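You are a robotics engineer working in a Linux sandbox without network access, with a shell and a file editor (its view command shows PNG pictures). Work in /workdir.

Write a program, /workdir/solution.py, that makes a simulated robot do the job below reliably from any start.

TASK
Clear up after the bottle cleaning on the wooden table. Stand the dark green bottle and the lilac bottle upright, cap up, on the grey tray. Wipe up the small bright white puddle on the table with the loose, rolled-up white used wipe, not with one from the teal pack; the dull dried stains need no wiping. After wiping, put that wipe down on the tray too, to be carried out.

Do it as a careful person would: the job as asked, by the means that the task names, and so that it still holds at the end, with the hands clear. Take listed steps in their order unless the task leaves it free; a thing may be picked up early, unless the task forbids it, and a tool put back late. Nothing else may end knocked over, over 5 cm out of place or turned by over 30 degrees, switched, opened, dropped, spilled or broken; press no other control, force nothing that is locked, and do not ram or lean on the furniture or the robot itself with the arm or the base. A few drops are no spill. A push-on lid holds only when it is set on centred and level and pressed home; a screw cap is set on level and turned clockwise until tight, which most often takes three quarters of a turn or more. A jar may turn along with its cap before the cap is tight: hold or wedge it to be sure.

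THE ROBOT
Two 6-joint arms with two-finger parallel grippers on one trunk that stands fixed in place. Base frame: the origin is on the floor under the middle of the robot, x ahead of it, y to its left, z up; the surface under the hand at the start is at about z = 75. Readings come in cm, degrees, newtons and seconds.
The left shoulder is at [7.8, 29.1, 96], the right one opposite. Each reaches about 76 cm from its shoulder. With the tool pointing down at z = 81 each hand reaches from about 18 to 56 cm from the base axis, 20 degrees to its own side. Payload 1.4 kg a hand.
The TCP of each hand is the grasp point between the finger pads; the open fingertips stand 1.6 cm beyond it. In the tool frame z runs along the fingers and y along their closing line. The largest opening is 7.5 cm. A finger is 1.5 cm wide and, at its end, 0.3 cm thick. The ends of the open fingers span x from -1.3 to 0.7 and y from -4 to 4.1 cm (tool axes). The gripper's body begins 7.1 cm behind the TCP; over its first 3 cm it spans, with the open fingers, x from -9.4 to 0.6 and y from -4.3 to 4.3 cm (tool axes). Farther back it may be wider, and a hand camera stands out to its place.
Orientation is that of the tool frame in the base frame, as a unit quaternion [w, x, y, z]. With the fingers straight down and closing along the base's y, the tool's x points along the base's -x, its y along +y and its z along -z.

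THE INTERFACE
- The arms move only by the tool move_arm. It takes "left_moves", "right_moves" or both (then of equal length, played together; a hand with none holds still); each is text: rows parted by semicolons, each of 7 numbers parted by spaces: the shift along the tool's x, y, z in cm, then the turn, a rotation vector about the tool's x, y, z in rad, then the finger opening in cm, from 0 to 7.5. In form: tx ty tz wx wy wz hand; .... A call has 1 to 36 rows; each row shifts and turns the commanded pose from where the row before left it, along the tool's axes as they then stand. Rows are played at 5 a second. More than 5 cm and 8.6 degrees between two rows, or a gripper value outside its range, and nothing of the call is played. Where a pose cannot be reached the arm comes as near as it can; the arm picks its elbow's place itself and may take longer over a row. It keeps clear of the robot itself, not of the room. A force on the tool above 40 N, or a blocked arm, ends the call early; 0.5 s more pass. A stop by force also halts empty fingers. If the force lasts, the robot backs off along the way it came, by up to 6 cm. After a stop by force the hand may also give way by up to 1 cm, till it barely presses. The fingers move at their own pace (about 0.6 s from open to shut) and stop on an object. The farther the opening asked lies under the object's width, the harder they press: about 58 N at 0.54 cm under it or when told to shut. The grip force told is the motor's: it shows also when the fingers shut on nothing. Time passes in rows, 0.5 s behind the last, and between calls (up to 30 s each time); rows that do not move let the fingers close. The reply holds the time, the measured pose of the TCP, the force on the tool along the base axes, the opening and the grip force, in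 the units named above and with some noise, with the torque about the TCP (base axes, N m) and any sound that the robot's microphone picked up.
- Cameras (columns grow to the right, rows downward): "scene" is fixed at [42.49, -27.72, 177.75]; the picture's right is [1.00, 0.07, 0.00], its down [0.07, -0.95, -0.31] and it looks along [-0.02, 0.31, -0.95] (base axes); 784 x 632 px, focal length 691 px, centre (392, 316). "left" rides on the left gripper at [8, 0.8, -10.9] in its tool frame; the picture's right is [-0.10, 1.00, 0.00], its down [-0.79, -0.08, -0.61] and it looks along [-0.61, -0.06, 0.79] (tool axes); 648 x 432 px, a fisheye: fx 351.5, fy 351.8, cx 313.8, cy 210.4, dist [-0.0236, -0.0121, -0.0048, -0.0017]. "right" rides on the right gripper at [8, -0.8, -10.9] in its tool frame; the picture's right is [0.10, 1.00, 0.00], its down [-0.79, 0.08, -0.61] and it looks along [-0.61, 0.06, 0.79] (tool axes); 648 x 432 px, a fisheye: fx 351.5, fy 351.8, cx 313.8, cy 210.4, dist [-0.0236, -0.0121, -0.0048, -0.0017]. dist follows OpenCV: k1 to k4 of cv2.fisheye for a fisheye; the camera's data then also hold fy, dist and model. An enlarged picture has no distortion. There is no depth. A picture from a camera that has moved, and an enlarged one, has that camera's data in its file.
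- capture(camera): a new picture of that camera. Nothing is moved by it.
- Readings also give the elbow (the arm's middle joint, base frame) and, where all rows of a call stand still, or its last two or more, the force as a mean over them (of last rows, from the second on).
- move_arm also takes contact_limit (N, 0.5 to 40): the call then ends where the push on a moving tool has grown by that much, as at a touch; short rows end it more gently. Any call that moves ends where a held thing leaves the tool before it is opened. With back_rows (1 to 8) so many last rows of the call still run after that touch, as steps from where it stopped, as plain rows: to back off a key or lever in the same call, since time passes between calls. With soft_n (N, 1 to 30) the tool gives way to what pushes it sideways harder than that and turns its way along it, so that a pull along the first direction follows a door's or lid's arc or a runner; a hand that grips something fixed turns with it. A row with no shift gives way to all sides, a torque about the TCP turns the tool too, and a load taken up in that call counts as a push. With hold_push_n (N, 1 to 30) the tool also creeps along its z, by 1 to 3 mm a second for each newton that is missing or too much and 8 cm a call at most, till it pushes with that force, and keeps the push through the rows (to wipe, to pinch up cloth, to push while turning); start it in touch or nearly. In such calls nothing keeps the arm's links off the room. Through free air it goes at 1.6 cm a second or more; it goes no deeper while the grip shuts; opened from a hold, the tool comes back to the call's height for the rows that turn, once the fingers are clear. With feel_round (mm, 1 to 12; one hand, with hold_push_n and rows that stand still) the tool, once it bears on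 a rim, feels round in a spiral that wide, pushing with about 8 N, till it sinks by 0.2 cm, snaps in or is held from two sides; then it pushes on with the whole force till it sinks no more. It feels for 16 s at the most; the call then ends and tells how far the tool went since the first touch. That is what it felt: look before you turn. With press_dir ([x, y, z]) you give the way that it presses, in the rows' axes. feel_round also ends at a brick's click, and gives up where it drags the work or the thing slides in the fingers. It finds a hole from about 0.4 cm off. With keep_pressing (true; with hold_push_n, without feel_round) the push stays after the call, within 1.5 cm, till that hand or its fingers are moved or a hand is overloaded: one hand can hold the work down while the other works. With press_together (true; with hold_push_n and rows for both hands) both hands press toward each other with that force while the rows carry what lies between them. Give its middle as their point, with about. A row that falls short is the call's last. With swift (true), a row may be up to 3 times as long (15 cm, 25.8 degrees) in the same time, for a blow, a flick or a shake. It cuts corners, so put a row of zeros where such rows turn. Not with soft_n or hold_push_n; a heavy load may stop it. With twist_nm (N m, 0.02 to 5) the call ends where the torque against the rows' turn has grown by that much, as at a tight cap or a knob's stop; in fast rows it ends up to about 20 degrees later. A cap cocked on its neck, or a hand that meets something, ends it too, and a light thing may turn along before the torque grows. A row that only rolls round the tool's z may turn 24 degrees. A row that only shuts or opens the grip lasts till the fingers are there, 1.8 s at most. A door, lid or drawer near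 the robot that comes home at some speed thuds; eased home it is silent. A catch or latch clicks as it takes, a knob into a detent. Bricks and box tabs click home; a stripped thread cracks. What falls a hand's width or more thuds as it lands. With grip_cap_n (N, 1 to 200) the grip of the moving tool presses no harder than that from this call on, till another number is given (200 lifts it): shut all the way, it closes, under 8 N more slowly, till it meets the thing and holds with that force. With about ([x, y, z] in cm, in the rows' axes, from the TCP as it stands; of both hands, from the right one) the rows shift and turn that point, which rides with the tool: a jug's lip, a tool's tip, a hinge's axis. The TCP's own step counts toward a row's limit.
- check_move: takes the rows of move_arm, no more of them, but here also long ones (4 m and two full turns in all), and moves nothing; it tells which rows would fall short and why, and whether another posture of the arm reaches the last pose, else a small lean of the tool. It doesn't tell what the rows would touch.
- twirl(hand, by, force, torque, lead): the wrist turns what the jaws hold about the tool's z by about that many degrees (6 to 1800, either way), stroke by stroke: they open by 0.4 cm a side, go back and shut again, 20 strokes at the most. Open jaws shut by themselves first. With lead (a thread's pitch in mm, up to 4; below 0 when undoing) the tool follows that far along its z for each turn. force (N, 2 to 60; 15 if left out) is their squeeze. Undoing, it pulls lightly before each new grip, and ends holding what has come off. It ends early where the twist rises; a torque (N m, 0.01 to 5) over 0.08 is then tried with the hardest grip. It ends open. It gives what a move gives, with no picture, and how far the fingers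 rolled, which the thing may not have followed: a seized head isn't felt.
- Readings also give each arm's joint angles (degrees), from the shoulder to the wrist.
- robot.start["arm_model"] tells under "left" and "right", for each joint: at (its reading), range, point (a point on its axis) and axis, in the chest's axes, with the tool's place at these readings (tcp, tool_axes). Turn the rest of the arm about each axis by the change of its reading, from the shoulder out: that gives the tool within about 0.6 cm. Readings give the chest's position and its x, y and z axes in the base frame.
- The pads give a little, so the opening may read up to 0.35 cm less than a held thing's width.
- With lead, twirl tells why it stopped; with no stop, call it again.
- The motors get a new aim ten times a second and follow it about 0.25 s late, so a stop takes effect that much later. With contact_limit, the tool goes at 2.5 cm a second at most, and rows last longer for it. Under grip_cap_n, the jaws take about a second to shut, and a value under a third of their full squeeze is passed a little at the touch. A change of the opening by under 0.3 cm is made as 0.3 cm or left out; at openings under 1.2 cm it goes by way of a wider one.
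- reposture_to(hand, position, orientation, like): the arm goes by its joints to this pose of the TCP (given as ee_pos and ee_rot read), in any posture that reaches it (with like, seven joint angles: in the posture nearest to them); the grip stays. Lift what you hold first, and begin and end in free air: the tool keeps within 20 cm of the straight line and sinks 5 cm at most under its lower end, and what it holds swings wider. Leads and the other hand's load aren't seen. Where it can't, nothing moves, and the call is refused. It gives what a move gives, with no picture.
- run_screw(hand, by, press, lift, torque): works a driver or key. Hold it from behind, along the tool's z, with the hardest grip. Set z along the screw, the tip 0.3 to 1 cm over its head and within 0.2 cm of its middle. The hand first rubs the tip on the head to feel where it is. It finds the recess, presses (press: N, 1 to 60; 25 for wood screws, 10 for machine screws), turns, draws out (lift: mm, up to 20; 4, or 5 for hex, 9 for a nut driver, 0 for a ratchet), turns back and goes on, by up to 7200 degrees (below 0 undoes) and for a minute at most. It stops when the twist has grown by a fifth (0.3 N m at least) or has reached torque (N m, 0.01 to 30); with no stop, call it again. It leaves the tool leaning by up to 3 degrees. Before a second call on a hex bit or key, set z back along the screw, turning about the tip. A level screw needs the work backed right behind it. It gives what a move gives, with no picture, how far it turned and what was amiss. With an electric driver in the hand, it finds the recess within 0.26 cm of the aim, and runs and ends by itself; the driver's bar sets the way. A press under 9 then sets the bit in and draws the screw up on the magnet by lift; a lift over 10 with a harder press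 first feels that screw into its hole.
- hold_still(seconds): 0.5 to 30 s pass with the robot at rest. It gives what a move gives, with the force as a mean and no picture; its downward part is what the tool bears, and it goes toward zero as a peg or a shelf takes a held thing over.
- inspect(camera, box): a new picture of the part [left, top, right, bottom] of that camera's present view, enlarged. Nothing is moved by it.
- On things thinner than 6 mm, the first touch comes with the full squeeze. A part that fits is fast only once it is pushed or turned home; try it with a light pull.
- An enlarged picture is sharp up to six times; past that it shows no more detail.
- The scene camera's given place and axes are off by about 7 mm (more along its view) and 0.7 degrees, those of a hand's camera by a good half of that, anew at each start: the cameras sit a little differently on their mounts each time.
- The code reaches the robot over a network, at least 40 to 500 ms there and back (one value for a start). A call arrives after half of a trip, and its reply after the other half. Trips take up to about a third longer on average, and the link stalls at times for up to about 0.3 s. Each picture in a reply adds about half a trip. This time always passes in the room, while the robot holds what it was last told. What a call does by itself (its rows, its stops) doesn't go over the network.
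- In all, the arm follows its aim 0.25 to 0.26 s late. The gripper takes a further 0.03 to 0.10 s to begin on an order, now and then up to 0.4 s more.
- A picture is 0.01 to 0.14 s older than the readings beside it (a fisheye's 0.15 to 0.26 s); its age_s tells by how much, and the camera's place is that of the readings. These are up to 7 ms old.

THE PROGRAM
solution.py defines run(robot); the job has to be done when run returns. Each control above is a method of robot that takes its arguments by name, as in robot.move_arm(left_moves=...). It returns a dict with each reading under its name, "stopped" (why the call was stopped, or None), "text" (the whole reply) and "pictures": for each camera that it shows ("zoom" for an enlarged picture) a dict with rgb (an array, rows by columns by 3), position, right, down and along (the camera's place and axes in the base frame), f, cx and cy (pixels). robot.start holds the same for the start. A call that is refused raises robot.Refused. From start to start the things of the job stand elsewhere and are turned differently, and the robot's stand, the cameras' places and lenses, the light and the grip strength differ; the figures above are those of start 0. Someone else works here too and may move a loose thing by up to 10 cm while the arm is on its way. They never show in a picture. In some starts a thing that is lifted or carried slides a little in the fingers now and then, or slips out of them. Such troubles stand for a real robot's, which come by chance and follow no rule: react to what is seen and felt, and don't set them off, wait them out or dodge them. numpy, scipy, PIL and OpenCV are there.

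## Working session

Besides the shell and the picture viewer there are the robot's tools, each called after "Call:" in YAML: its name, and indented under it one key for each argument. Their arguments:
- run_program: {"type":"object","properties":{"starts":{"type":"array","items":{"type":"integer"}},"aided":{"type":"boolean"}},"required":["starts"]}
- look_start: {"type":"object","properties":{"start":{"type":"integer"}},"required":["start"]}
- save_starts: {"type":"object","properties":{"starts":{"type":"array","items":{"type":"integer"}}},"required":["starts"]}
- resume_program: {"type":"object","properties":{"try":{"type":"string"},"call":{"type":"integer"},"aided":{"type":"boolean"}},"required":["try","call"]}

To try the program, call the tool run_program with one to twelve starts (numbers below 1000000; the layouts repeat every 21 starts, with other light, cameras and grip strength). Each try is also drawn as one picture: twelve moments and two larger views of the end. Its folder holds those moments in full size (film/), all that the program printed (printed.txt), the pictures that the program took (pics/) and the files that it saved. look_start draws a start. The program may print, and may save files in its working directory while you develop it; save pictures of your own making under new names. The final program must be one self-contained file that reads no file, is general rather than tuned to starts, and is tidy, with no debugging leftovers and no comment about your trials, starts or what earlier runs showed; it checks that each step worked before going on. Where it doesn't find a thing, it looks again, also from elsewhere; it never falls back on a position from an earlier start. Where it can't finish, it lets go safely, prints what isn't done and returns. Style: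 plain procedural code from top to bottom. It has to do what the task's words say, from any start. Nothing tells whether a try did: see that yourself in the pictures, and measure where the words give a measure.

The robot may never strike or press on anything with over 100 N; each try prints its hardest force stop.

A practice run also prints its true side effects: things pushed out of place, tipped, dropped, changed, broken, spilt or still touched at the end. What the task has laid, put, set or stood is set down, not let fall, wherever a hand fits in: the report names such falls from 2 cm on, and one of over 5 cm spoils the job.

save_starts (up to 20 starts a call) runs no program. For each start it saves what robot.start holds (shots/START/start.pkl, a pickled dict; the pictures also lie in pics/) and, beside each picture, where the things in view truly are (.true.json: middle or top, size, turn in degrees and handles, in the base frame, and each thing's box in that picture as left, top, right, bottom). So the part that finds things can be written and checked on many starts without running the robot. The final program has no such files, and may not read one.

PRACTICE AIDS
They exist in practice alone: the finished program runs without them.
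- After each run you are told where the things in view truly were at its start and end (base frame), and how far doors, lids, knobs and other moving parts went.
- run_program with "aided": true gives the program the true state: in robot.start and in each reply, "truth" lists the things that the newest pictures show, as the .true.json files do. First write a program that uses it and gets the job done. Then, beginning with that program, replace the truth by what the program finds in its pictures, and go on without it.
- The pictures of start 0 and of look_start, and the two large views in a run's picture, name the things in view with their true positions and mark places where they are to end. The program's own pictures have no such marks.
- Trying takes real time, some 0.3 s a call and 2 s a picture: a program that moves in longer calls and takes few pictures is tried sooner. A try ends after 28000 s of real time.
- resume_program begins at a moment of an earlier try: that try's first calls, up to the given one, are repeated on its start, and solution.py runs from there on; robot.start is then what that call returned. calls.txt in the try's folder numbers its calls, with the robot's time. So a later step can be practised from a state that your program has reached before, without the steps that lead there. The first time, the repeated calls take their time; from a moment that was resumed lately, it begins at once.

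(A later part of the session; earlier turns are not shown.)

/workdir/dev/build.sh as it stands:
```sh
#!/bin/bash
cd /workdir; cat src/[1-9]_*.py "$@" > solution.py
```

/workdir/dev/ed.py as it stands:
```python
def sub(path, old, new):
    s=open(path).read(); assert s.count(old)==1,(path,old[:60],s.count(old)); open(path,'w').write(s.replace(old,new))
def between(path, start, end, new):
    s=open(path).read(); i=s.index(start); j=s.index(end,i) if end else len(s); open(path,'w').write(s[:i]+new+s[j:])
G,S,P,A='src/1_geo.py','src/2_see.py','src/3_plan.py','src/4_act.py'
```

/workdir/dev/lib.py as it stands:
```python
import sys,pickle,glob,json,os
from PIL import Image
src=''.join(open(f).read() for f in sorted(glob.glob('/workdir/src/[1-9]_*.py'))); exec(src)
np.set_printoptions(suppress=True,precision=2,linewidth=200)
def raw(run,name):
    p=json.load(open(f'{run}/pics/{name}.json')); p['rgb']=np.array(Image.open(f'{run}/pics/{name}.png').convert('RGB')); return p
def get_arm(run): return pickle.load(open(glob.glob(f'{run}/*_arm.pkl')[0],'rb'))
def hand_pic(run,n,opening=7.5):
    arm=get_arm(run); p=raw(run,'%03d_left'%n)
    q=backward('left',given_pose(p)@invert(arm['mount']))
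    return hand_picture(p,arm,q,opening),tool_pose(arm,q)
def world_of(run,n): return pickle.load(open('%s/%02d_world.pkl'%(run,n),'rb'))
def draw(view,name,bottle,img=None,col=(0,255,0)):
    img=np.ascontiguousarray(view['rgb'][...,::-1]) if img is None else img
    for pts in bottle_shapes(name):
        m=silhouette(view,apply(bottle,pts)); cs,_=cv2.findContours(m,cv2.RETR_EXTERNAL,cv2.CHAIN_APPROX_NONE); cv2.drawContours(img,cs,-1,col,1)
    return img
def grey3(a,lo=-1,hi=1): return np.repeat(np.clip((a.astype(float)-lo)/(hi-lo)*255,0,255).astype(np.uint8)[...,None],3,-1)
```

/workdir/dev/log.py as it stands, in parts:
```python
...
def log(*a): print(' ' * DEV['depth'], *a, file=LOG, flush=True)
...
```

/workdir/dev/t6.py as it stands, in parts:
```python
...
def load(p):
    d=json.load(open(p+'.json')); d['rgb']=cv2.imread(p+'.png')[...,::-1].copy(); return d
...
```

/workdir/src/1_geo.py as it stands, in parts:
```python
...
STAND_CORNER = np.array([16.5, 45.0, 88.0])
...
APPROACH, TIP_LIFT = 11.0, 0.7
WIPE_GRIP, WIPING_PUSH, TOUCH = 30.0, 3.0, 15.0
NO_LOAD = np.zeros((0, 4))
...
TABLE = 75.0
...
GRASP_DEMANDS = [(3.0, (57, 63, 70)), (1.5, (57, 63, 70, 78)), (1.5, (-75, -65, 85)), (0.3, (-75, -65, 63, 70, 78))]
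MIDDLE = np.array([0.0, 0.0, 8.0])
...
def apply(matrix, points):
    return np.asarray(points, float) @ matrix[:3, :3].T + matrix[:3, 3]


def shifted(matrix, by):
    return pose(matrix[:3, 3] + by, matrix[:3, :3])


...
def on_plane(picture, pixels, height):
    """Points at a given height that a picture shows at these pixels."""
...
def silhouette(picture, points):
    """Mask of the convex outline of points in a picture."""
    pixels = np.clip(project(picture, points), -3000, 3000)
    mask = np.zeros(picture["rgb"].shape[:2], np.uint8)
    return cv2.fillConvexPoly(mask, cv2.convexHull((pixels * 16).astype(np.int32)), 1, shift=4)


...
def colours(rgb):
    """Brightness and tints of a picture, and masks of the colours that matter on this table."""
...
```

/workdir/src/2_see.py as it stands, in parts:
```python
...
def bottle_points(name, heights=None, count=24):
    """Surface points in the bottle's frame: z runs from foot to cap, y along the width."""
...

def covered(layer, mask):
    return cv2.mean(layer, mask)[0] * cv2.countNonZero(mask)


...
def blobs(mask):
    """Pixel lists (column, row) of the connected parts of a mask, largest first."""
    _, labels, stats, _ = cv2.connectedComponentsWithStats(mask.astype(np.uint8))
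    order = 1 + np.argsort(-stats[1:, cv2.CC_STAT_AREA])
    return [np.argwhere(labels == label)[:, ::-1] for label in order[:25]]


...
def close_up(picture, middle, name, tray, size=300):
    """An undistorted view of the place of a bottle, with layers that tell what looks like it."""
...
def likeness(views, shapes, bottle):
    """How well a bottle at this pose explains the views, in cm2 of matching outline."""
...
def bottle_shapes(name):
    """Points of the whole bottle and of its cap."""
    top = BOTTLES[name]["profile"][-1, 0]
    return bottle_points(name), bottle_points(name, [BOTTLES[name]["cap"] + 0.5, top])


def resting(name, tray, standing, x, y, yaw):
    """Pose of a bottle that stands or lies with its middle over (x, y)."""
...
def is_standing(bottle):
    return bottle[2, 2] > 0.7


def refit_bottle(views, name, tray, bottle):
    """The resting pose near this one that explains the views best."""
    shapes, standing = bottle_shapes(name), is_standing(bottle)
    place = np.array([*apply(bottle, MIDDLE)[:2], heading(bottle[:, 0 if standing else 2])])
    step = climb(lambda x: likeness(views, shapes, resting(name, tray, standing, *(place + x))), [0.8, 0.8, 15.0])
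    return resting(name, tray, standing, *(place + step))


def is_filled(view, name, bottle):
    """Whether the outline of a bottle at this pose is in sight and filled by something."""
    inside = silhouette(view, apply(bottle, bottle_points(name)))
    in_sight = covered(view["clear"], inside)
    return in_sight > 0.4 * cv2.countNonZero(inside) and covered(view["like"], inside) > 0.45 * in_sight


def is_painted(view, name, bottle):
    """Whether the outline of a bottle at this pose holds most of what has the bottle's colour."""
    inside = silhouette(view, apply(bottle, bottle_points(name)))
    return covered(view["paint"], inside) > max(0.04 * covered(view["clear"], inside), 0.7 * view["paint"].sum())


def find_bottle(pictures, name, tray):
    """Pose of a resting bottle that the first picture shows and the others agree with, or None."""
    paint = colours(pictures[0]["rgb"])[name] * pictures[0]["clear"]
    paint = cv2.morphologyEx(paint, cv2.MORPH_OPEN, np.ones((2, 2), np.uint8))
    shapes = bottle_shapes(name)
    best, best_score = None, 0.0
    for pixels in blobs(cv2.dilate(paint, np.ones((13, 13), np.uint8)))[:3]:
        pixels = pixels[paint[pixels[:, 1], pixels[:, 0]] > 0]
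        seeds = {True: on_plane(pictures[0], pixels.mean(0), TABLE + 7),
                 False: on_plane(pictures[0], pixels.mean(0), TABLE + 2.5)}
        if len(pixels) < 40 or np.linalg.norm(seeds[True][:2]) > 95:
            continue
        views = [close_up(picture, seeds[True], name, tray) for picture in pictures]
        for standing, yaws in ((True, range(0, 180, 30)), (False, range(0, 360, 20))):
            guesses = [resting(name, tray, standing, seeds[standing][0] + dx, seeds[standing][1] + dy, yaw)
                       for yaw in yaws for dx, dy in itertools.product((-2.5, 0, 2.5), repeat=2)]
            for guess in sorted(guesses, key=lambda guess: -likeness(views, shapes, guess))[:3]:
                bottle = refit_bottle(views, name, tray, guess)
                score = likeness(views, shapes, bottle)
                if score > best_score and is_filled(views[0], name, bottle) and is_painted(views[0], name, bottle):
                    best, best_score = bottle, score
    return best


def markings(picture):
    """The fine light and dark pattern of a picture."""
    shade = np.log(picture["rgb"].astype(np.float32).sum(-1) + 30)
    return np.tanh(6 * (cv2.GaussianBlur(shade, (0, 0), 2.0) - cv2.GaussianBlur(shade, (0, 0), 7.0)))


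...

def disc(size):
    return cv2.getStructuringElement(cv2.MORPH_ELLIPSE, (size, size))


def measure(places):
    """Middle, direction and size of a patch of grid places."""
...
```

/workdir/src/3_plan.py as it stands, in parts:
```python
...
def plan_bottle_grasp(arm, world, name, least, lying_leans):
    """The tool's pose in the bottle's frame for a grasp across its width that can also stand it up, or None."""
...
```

View /workdir/dev/t.png

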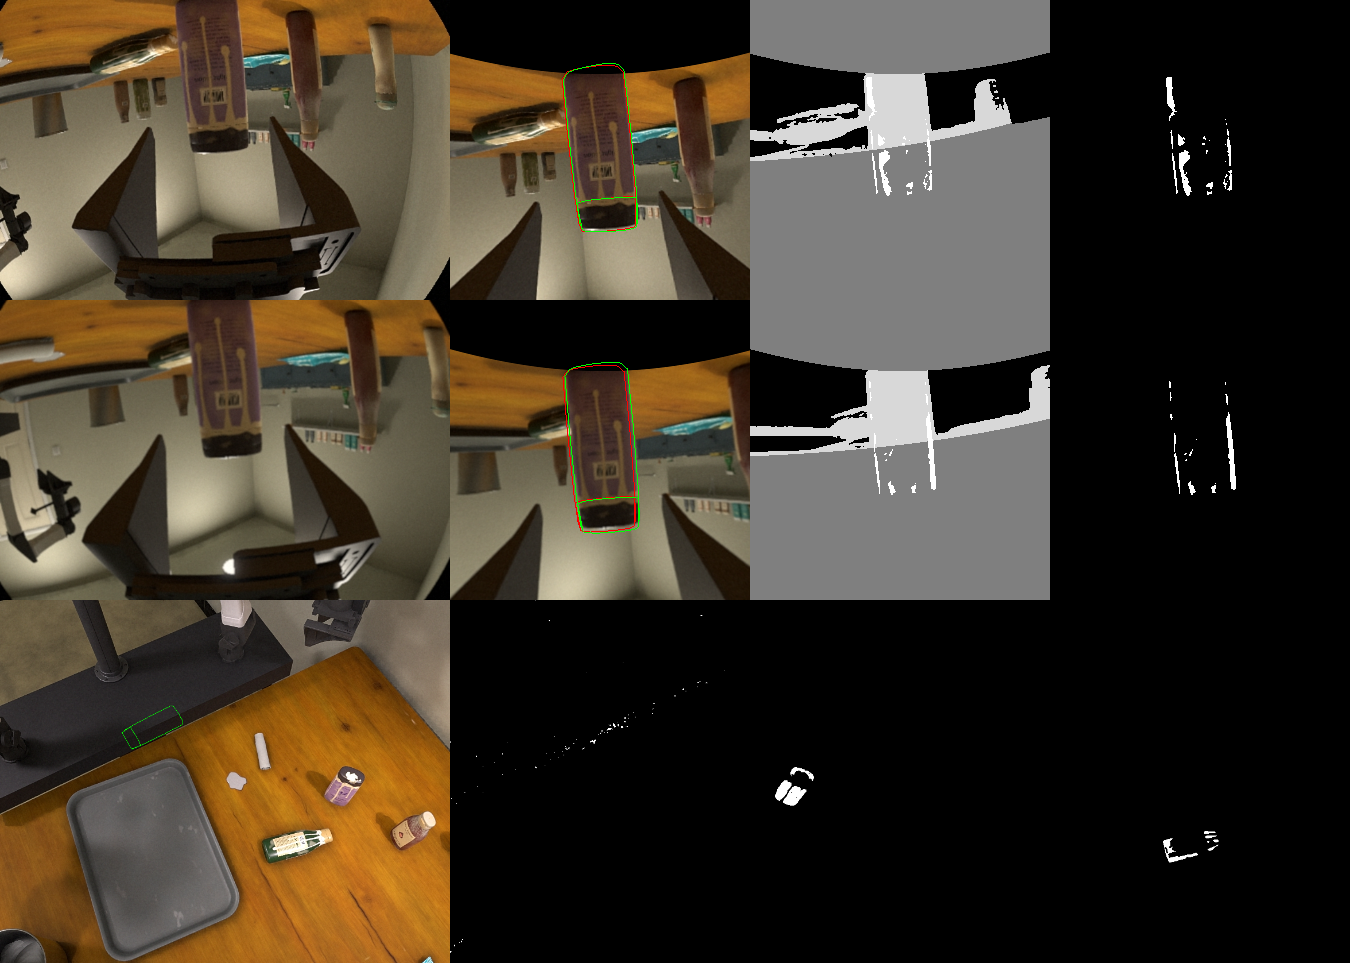

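```bash
cd /workdir && python3 - <<'EOF'
exec(open('dev/ed.py').read())
between(S,'def is_filled(','def is_painted(','''def is_filled(view, name, bottle):
    """Whether something fills the outline of a bottle at this pose and stands out there from the table or the tray."""
    inside = silhouette(view, apply(bottle, bottle_points(name)))
    round_it = cv2.dilate(inside, disc(25)) - cv2.dilate(inside, disc(9))
    judged, bare = np.uint8(view["like"] != 0), np.uint8(view["like"] < 0)
    return (covered(judged, inside) > 0.25 * cv2.countNonZero(inside)
            and covered(bare, inside) < 0.15 * covered(judged, inside)
            and covered(bare, round_it) > 0.25 * covered(judged, round_it))


''')
between(S,'def find_bottle(','def markings(','''def fit_bottle(views, name, tray, seeds):
    """The likeliest believable pose of a bottle that stands at the first seed or lies at the second, or None."""
    shapes, fits = bottle_shapes(name), []
    for standing, seed, yaws in zip((True, False), seeds, (range(0, 180, 30), range(0, 360, 20))):
        guesses = [resting(name, tray, standing, seed[0] + dx, seed[1] + dy, yaw)
                   for yaw in yaws for dx, dy in itertools.product((-2.5, 0, 2.5), repeat=2)]
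        guesses.sort(key=lambda guess: -likeness(views, shapes, guess))
        fits += [refit_bottle(views, name, tray, guess) for guess in guesses[:3]]
    fits = [fit for fit in fits if is_filled(views[0], name, fit) and is_painted(views[0], name, fit)]
    return max(fits, key=lambda fit: likeness(views, shapes, fit), default=None)


def find_bottle(pictures, name, tray):
    """Pose of a resting bottle that the first picture shows and the others agree with, or None."""
    paint = colours(pictures[0]["rgb"])[name] * pictures[0]["clear"]
    paint = cv2.morphologyEx(paint, cv2.MORPH_OPEN, np.ones((2, 2), np.uint8))
    spots = [pixels[paint[pixels[:, 1], pixels[:, 0]] > 0] for pixels in blobs(cv2.dilate(paint, disc(13)))]
    for pixels in sorted(spots, key=len, reverse=True)[:6]:
        seeds = [on_plane(pictures[0], pixels.mean(0), TABLE + height) for height in (7.0, 2.5)]
        if len(pixels) >= 40 and seeds[0][0] > STAND_CORNER[0] and np.linalg.norm(seeds[0][:2]) < 95:
            bottle = fit_bottle([close_up(picture, seeds[0], name, tray) for picture in pictures], name, tray, seeds)
            if bottle is not None:
                return bottle
    return None


''')
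sub(S,'''def disc(size):
    return cv2.getStructuringElement(cv2.MORPH_ELLIPSE, (size, size))


''','')
sub(S,'def covered(layer, mask):','''def disc(size):
    return cv2.getStructuringElement(cv2.MORPH_ELLIPSE, (size, size))


def covered(layer, mask):''')
sub(G,'30.0, 3.0, 15.0','30.0, 3.0, 25.0')
EOF
cat > dev/t18.py <<'EOF'
# regression: bottles in every saved world (scene picture) against the TRUE lines; every pre-grasp look with is_filled
exec(open('/workdir/dev/lib.py').read())
import re
n=bad=none=0; np_=0
for run in sorted(sum([glob.glob('runs/%s_start*'%r) for r in sys.argv[1:]],[])):
    L=open(run+'/log.txt').read(); T=[eval(l.split('TRUE')[1]) for l in L.split('\n') if 'TRUE' in l]
    for f,t in zip(sorted(glob.glob(run+'/*world.pkl')),T):
        W=pickle.load(open(f,'rb')); t={a[:5]:(b,c) for a,b,c in t}
        for name,k in (('green','dark '),('lilac','lilac')):
            b=find_bottle([W['scene']],name,W['tray']); n+=1
            if b is None: none+=1; 
            if b is None and (t[k][0][2]<80 or t[k][0][1]>10): print(f,name,'NONE',t[k])
            if b is not None and (np.linalg.norm(apply(b,MIDDLE)[:2]-t[k][0][:2])>3.2 or is_standing(b)!=(t[k][1]<30)): bad+=1; print(f,name,apply(b,MIDDLE),is_standing(b),t[k])
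print(n,'bad',bad,'none',none)
EOF
python3 dev/t18.py 014 015; python3 - <<'EOF'
exec(open('/workdir/dev/lib.py').read())
for run,n,w in (('runs/015_start17',38,2),('runs/015_start18',36,2),('runs/013_start1',99,5)):
    W=world_of(run,w); p,T=hand_pic(run,n); b=W['bottles']['lilac']
    out=[]
    for d in ((0,0),(3,0),(0,3),(-3,0),(0,-3),(6,6),(-6,-6),(8,0),(0,-8)):
        b2=shifted(b,[*d,0]); v=close_up(p,apply(b2,MIDDLE),'lilac',W['tray']); s=refit_bottle([v],'lilac',W['tray'],b2)
        out.append((bool(is_filled(v,'lilac',s)),round(np.linalg.norm(s[:3,3]-b2[:3,3]),1),round(np.linalg.norm(s[:3,3]-b[:3,3]),1)))
    print([tuple(map(float,o)) for o in out])
EOF
```

```text
runs/015_start16/02_world.pkl lilac NONE ([37.9, 29.5, 82.3], 0)
runs/015_start16/05_world.pkl lilac NONE ([37.9, 29.5, 82.3], 0)
146 bad 0 none 69
[(1.0, 0.2, 0.2), (1.0, 3.5, 0.6), (1.0, 2.4, 1.2), (1.0, 3.0, 0.1), (1.0, 3.3, 0.4), (1.0, 13.8, 19.5), (0.0, 21.2, 25.3), (1.0, 9.7, 2.1), (1.0, 8.0, 0.1)]
[(1.0, 0.6, 0.6), (1.0, 3.2, 0.7), (1.0, 1.7, 1.8), (1.0, 2.8, 0.9), (1.0, 3.7, 0.7), (0.0, 5.9, 14.3), (1.0, 9.0, 0.8), (1.0, 8.5, 1.1), (1.0, 9.4, 1.6)]
[(1.0, 0.1, 0.1), (1.0, 3.1, 0.1), (1.0, 3.1, 0.1), (1.0, 2.9, 0.1), (1.0, 2.9, 0.1), (0.0, 6.3, 14.7), (1.0, 8.4, 0.1), (0.0, 11.8, 16.7), (1.0, 7.9, 0.1)]
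```

```bash
cd /workdir && python3 - <<'EOF'
exec(open('/workdir/dev/lib.py').read())
for run in sorted(glob.glob('runs/01[45]_start*')):
    s=int(run.split('start')[1]); T={}
    for c in ('left','right','scene'): T.update({t['name'][:9]:t['centre'] for t in json.load(open(f'shots/{s}/pics/000_{c}.true.json'))['things'] if t['name'] in ('dark green bottle','lilac bottle','used wet wipe')})
    L=open(run+'/log.txt').read().split('\n'); t=[eval(l.split('TRUE')[1]) for l in L if 'TRUE' in l][0]
    d=[round(float(np.linalg.norm(np.array(b)-T[a])),1) for a,b,c in t]
    H=[l for l in L if 'HELD' in l]
    ch=[np.array(l.split('[')[1].split(']')[0].split(),float) for l in H]
    print(s,d if max(d)>0.2 else '',' '.join('%s%.1f/%.0f'%(l.split()[1][0],c[2],np.linalg.norm(c[3:])) for l,c in zip(H,ch)),'| tilt at release',[l.split()[-1][:-1] for l,m in zip(H,H[1:]+['x x']) if l.split()[1]!=m.split()[1]])
W=world_of('runs/015_start16',2); p=W['scene']; b=W['bottles']['lilac']
v=close_up(p,apply(b,MIDDLE),'lilac',W['tray'])
cv2.imwrite('dev/t.png',np.hstack([cv2.resize(p['rgb'][...,::-1],(372,300)),draw(v,'lilac',b),grey3(v['like']),grey3(v['paint'],0,1)]))
EOF
```

```text
1  g-0.0/2 g0.0/1 l0.4/0 l0.1/1 | tilt at release ['3', '1']
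10  l-0.0/0 l-0.0/0 g0.0/0 g0.0/0 | tilt at release ['2', '1']
11  g0.0/6 g0.0/1 l-0.4/0 l0.0/0 | tilt at release ['1', '3']
4  g-0.2/0 g-0.0/1 l-0.1/3 l0.0/0 | tilt at release ['4', '3']
5  g-0.0/4 g-0.0/0 l-2.9/3 l-0.0/0 | tilt at release ['1', '1']
6  g0.1/2 g-0.0/0 l-0.1/1 l0.0/0 | tilt at release ['1', '2']
8  g-0.0/0 g0.1/1 l-0.0/1 l0.0/0 | tilt at release ['2', '0']
9  l0.0/1 l0.0/0 g0.0/0 g-0.0/0 | tilt at release ['1', '2']
12  g0.1/3 g0.0/0 l0.1/2 l-0.0/2 | tilt at release ['2', '2']
13  g-0.0/2 g0.0/0 l0.0/1 l-0.0/2 | tilt at release ['4', '1']
14  l-0.2/2 l0.0/1 g0.0/11 g0.0/1 | tilt at release ['3', '5']
15  g-0.0/2 g0.0/0 l-0.0/0 l-0.0/1 | tilt at release ['3', '1']
16  g0.0/1 g0.0/0 l0.0/2 l-0.1/2 | tilt at release ['2', '1']
17  l0.0/2 l-0.0/2 g0.1/7 g-0.0/0 | tilt at release ['1', '3']
18  g-0.3/3 g-0.1/0 l0.0/1 l-0.0/1 | tilt at release ['9', '2']
19  g0.1/2 g-0.0/0 l-2.2/0 l-0.0/1 | tilt at release ['1', '1']
20  l-0.0/0 l-0.0/1 g-0.4/3 g-0.2/1 | tilt at release ['1', '3']
22  g-0.0/0 g0.1/2 l0.3/3 l-0.3/3 | tilt at release ['2', '2']
23  l0.0/1 l-0.1/1 g-0.0/1 g0.0/1 | tilt at release ['1', '2']
7  g0.1/7 g-0.1/1 l-2.2/3 l-0.0/0 | tilt at release ['2', '1']
```

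View /workdir/dev/t.png

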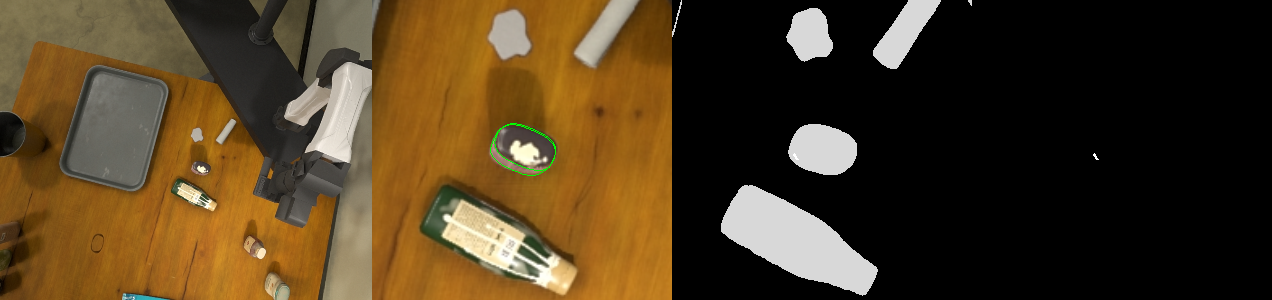

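```bash
cd /workdir && for r in 014_start5 015_start7 015_start19; do echo == $r; grep 'plan_bottle_grasp lilac P' runs/$r/log.txt | tail -1 | cut -c1-90; grep -B9 -A1 -m1 'HELD lilac' runs/$r/log.txt | grep -v capture | cut -c1-130; done; grep 'HELD green' runs/015_start18/log.txt; cat dev/held.py; python3 dev/held.py $(ls runs/015_start18/*held.pkl | head -2) $(ls runs/014_start5/*held.pkl | tail -1)
```

```text
== 014_start5
 = plan_bottle_grasp lilac P[ 0.  0. 11.] z[ 0.57  0.   -0.82] y[0. 1. 0.] (1.4s)
  #105 t183 n5 [39.3  20.42 89.34] F [-0.1  0.1 -3.4] w 5.76 
 > stand_bottle lilac
  > travel
   #106 t189 n24 [ 38.63 -19.34  91.74] F [-9.2 13.4 -4.4] w 5.75 
  #107 t190 n1 [ 38.67 -19.72  91.56] F [-2.4  5.1 -0.8] w 5.75 
  #108 t191 n1 [ 38.53 -19.77  91.17] F [ 3.5 -3.8  1.4] w 5.75 
  = fit_held lilac P[ 0.01  0.02 13.94] z[ 0.54  0.   -0.84] y[-0.  1.  0.] (1.1s)
  HELD lilac change [ 0.36 -0.66 -2.86 -2.44 -1.41  0.  ] mid [ 38.65 -20.07  85.24] tilt 3.1 true ([39.7, -18.7, 84.1], 3)
  #112 t196 n4 [ 38.29 -19.29  93.41] F [-3.5  6.1 -2.8] w 5.75 
== 015_start7
 = plan_bottle_grasp lilac P[ 0.  0. 11.] z[ 0.57  0.   -0.82] y[0. 1. 0.] (2.6s)
  #95 t143 n5 [40.99 32.16 90.05] F [-3.3  1.  -3.8] w 5.77 
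 > stand_bottle lilac
  > travel
   #96 t149 n26 [ 32.66 -19.45  91.47] F [-5.8  8.6 -1.8] w 5.71 
  #97 t150 n1 [ 32.47 -19.86  90.51] F [-3.5  6.2 -1.3] w 5.71 
  #98 t150 n1 [ 32.46 -20.04  90.68] F [ 1.4 -2.4 -0.6] w 5.71 
  = fit_held lilac P[ 0.36 -0.12 13.09] z[ 0.53  0.   -0.84] y[-0.  1.  0.] (1.3s)
  HELD lilac change [ 0.21 -0.3  -2.2  -2.7  -0.72 -0.  ] mid [ 32.53 -19.84  85.42] tilt 2.6 true ([32.7, -19.5, 84.6], 2)
  = find_tray P[ 44.72 -16.25   0.  ] z[0. 0. 1.] y[0.12 0.99 0.  ] (0.2s)
== 015_start19
 = plan_bottle_grasp lilac P[ 0.  0. 10.] z[ 0.71  0.   -0.71] y[0. 1. 0.] (0.1s)
 > stand_bottle lilac
  > travel
   #96 t145 n24 [51.87 -2.12 90.27] F [-8.5  5.3 -1.5] w 5.71 
  #97 t146 n1 [51.82 -2.57 90.02] F [-4.4  2.9 -0.8] w 5.71 
  #98 t146 n1 [51.76 -2.97 90.18] F [-3.1  1.8  1. ] w 5.71 
  #99 t147 n1 [51.76 -3.01 90.1 ] F [-0.8  1.1  1.4] w 5.71 
  = fit_held lilac P[ 0.24  0.16 12.2 ] z[ 0.71 -0.   -0.71] y[0. 1. 0.] (0.9s)
  HELD lilac change [-0.21 -0.02 -2.2  -0.1  -0.1   0.  ] mid [51.5  -2.98 85.9 ] tilt 0.5 true ([50.0, -2.4, 85.2], 1)
  = find_tray P[44.06 -9.24  0.  ] z[0. 0. 1.] y[-0.04  1.    0.  ] (0.1s)
  HELD green change [ 0.56  0.85 -0.3   2.22 -1.65 -0.01] mid [ 31.5  -16.14  87.56] tilt 3.0 true ([32.0, -16.2, 87.4], 4)
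  HELD green change [-0.08 -0.13 -0.14 -0.06  0.05 -0.  ] mid [ 31.34 -17.69  83.53] tilt 2.3 true ([32.0, -17.6, 83.6], 9)
import sys,pickle,glob; sys.path.insert(0,'.')
import types; src=''.join(open(f).read() for f in sorted(glob.glob('src/[1-9]_*.py'))); exec(src)
np.set_printoptions(suppress=True,precision=2,linewidth=200)
tiles=[]
for f in sys.argv[1:]:
    a,r,t=pickle.load(open(f,'rb')); pics,name,tray,tool,grasp=a[:5]
    r=fit_held(*a); B=tool@invert(r); print(f,name,difference(tool@invert(grasp),B),apply(B,[0,0,7.3 if name=='lilac' else 8]),'tilt %.1f'%angle_between(B[:3,2],Z),t and (t['centre'],t['tilt']))
    for p in pics:
        v=close_up(p,apply(B,MIDDLE),name,tray); im=np.clip(v['rgb']*1.6,0,255).astype(np.uint8)
        for Bk,c in ((tool@invert(grasp),(255,255,0)),(B,(0,255,255))):
            cv2.drawContours(im,cv2.findContours(silhouette(v,apply(Bk,bottle_points(name))),0,1)[0],-1,c,1)
        tiles+= [im[...,::-1],np.repeat((128+120*v['like']).astype(np.uint8)[...,None],3,-1)]
n=8 if len(tiles)>12 else 4
while len(tiles)%n: tiles.append(0*tiles[0])
im=np.vstack([np.hstack(tiles[i:i+n]) for i in range(0,len(tiles),n)])
cv2.imwrite('dev/t.png',im if n==4 else cv2.resize(im,None,fx=.75,fy=.75,interpolation=cv2.INTER_AREA))
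runs/015_start18/04_held.pkl green [ 0.56  0.85 -0.3   2.22 -1.65 -0.01] [ 31.5  -16.14  87.56] tilt 3.0 ([32.0, -16.2, 87.4], 4)
runs/015_start18/05_held.pkl green [-0.08 -0.13 -0.14 -0.06  0.05 -0.  ] [ 31.34 -17.69  83.53] tilt 2.3 ([32.0, -17.6, 83.6], 9)
runs/014_start5/08_held.pkl lilac [ 0.01 -0.01 -0.03  0.21  0.12  0.  ] [ 39.08 -20.49  83.43] tilt 0.8 ([40.0, -19.0, 83.1], 1)
```

View /workdir/dev/t.png

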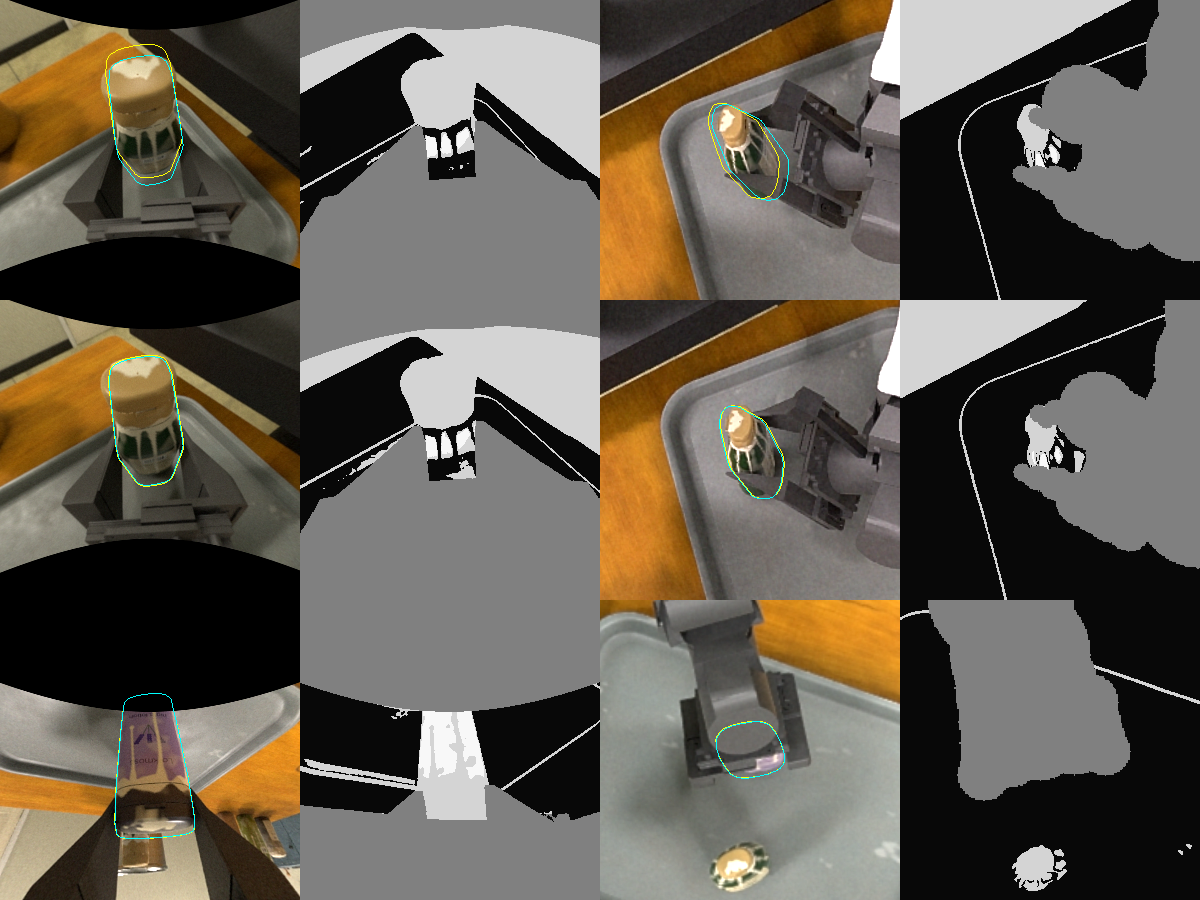

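```bash
cd /workdir && grep -A26 -m1 'HELD green' runs/015_start18/log.txt | grep -v 'capture\|find_tray' | cut -c1-130; grep -A20 -m1 'HELD green' runs/015_start14/log.txt | grep -v 'capture\|find_tray' | cut -c1-130
```

```text
  HELD green change [ 0.56  0.85 -0.3   2.22 -1.65 -0.01] mid [ 31.5  -16.14  87.56] tilt 3.0 true ([32.0, -16.2, 87.4], 4)
  #65 t99 n3 [ 31.09 -17.71  86.76] F [-9.3  5.1  2.6] w 5.86 
  #66 t100 n1 [ 31.16 -17.76  86.05] F [-5.2  3.1  0.1] w 5.86 
  > touch_down
   #67 t102 n4 [ 31.18 -17.78  85.29] F [-6.4  3.5  2.7] w 5.86 
   #68 t103 n4 [ 31.26 -17.79  84.71] F [-9.3  4.9  3.2] w 5.86 
   #69 t104 n4 [ 31.16 -17.86  84.68] F [-8.   6.8  5.1] w 5.86 
   #70 t106 n4 [ 31.2  -17.93  84.74] F [-5.   3.7  4.9] w 5.86 
   #71 t107 n1 [ 31.2  -17.93  84.74] F [ 3.7 -0.2  0.3] w 5.86 
   #72 t108 n1 [ 31.19 -17.92  84.74] F [-2.6  1.2  2.3] w 5.86 
   #73 t108 n1 [ 31.19 -17.92  84.74] F [-0.6  0.3  0.2] w 5.86 
   #74 t109 n1 [ 31.2  -17.93  84.83] F [ 1.8 -1.4 -2.5] w 5.86 
  = fit_held green P[ 0.32 -0.01  9.28] z[ 0.92 -0.11 -0.38] y[-0.12 -0.99  0.  ] (0.9s)
  HELD green change [-0.08 -0.13 -0.14 -0.06  0.05 -0.  ] mid [ 31.34 -17.69  83.53] tilt 2.3 true ([32.0, -17.6, 83.6], 9)
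  > release
   #78 t113 n3 [ 31.11 -17.84  84.7 ] F [-1.5  0.4 -0.4] w 6.45 
   #79 t114 n3 [ 31.13 -17.84  84.66] F [ 1.  -0.8 -0.9] w 7.44 
  > creep
   #80 t115 n3 [ 31.87 -16.28  84.94] F [-0.9  0.2 -1.5] w 7.44 
   #81 t116 n1 [ 32.36 -16.24  85.32] F [-4.1  0.5  0.1] w 7.44 
   #82 t117 n3 [ 33.61 -14.57  86.65] F [-1.3  0.  -0.3] w 7.44 
   #83 t118 n1 [ 33.64 -14.59  86.69] F [-4.1  1.2  1.3] w 7.44 
   #84 t119 n1 [ 33.62 -14.6   86.3 ] F [-6.5  2.8  1.6] w 7.44 
   #85 t120 n3 [ 34.74 -12.94  87.04] F [-6.4  2.   0.9] w 7.44 
  HELD green change [ 0.89 -1.2   0.02 -9.52 -6.1  -0.15] mid [ 37.43 -10.4   87.93] tilt 10.4 true ([38.0, -10.5, 87.3], 9)
  #95 t138 n4 [ 37.62 -10.76  86.6 ] F [-4.8  7.   1.1] w 5.81 
  > touch_down
   #96 t139 n4 [ 37.64 -10.81  85.62] F [-2.9  2.6  2.1] w 5.81 
   #97 t141 n4 [ 37.89 -11.06  85.33] F [-0.7  1.7  3.2] w 5.81 
   #98 t142 n4 [ 38.1  -11.3   85.36] F [-0.4 -0.2  3.8] w 5.81 
   #99 t143 n1 [ 38.08 -11.29  85.27] F [0.9 0.7 3.6] w 5.81 
   #100 t144 n1 [ 38.07 -11.32  85.36] F [-0.7  0.6  0.2] w 5.81 
   #101 t144 n1 [ 38.14 -11.26  85.37] F [ 1.7 -0.1 -1.9] w 5.81 
   #102 t145 n1 [ 37.95 -11.19  85.43] F [-0.3 -0.3 -3.7] w 5.81 
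   #103 t146 n1 [ 37.85 -10.93  85.47] F [ 1.9 -0.9 -3.1] w 5.81 
  = fit_held green P[-0.48 -0.    9.15] z[ 0.83 -0.18 -0.53] y[0.21 0.98 0.  ] (1.4s)
  HELD green change [ 0.02 -0.01  0.03 -0.54 -0.35  0.  ] mid [ 38.2  -11.29  84.33] tilt 1.3 true ([38.9, -11.3, 83.6], 5)
  > release
   #107 t150 n3 [ 37.8  -10.86  85.37] F [ 0.4  0.  -3.2] w 6.41 
   #108 t152 n3 [ 37.8  -10.86  85.37] F [ 0.7 -1.1 -1.7] w 7.51 
  > creep
   #109 t153 n3 [36.92 -9.64 87.01] F [ 4.  -4.  -2.4] w 7.51 
```

```bash
cd /workdir && dev/build.sh && cat > dev/t19.py <<'EOF'
# map: for a lying bottle at (x,y,yaw), at which demand level is a grasp found
import sys; sys.path.insert(0,'dev'); from t12 import *
from multiprocessing import Pool
arm,W0,_=world_of(int(sys.argv[1])); name=sys.argv[2]
def one(a):
    x,y,yaw=a; W=dict(W0,bottles={name:resting(name,W0['tray'],False,x,y,yaw)},wipe=None)
    for k,(least,leans) in enumerate(GRASP_DEMANDS):
        if plan_bottle_grasp(arm,W,name,least,leans) is not None: return str(k)
    return '.'
xs=eval(sys.argv[3]); ys=eval(sys.argv[4]); yaws=eval(sys.argv[5])
with Pool(2) as p: R=iter(p.map(one,list(itertools.product(xs,ys,yaws))))
print('yaws',list(yaws)); print('x\\y',*['%*d'%(len(yaws),y) for y in ys])
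for x in xs: print('%3d'%x,*[''.join(next(R) for _ in yaws) for y in ys])
EOF
time python3 dev/t19.py 4 green 'range(48,69,2)' 'range(-1,35,5)' '(46,61,76,91,106)'; time python3 dev/t19.py 4 lilac 'range(25,66,8)' 'range(-30,41,10)' 'range(0,360,45)'
```

```text
yaws [46, 61, 76, 91, 106]
x\y    -1     4     9    14    19    24    29    34
 48 30002 00002 00002 00000 00000 00000 00000 00000
 50 .0002 00002 00002 00000 00000 00000 00000 .0000
 52 .1002 .0002 00002 00000 00000 .0000 .1000 .1000
 54 .1002 .0002 .0002 .0000 .0000 .1000 .3100 ..000
 56 ..002 .0002 .0002 .0000 .1000 .3100 ..200 ..300
 58 ..003 .2002 .2002 .2000 ..000 ..210 ..210 ...10
 60 ...13 ..002 ..002 .2000 ..100 ..220 ..221 ...33
 62 ...0. ...02 ...02 ..200 ..200 ...21 ..322 .....
 64 ..... ..... ...02 ...00 ...00 ...22 ...33 .....
 66 ..... ..... ..... ....0 ....0 ....2 ....3 .....
 68 ..... ..... ..... ....0 ....0 ..... ..... .....
yaws [0, 45, 90, 135, 180, 225, 270, 315]
x\y      -30      -20      -10        0       10       20       30       40
 25 .02..... .02..... 312..... 312...33 001...10 001...10 001...10 0012..10
 33 ..22.... .1221... 322333.. 3022.333 0002.111 0002.100 0001.100 0001.200
 41 ........ ..220... .32330.. .002333. 10022011 10022000 10002000 10002200
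 49 ........ ........ ..2333.. .102333. .002201. .002200. .1022201 ..002200
 57 ........ ........ ....3... ..0231.. ..0220.. ..02200. ..12220. ..00220.
 65 ........ ........ ........ ........ ...220.. ..2220.. ...322.. ........
real	1m28.940s
user	2m55.491s
sys	0m0.158s

real	1m18.285s
user	2m30.698s
sys	0m0.158s
```

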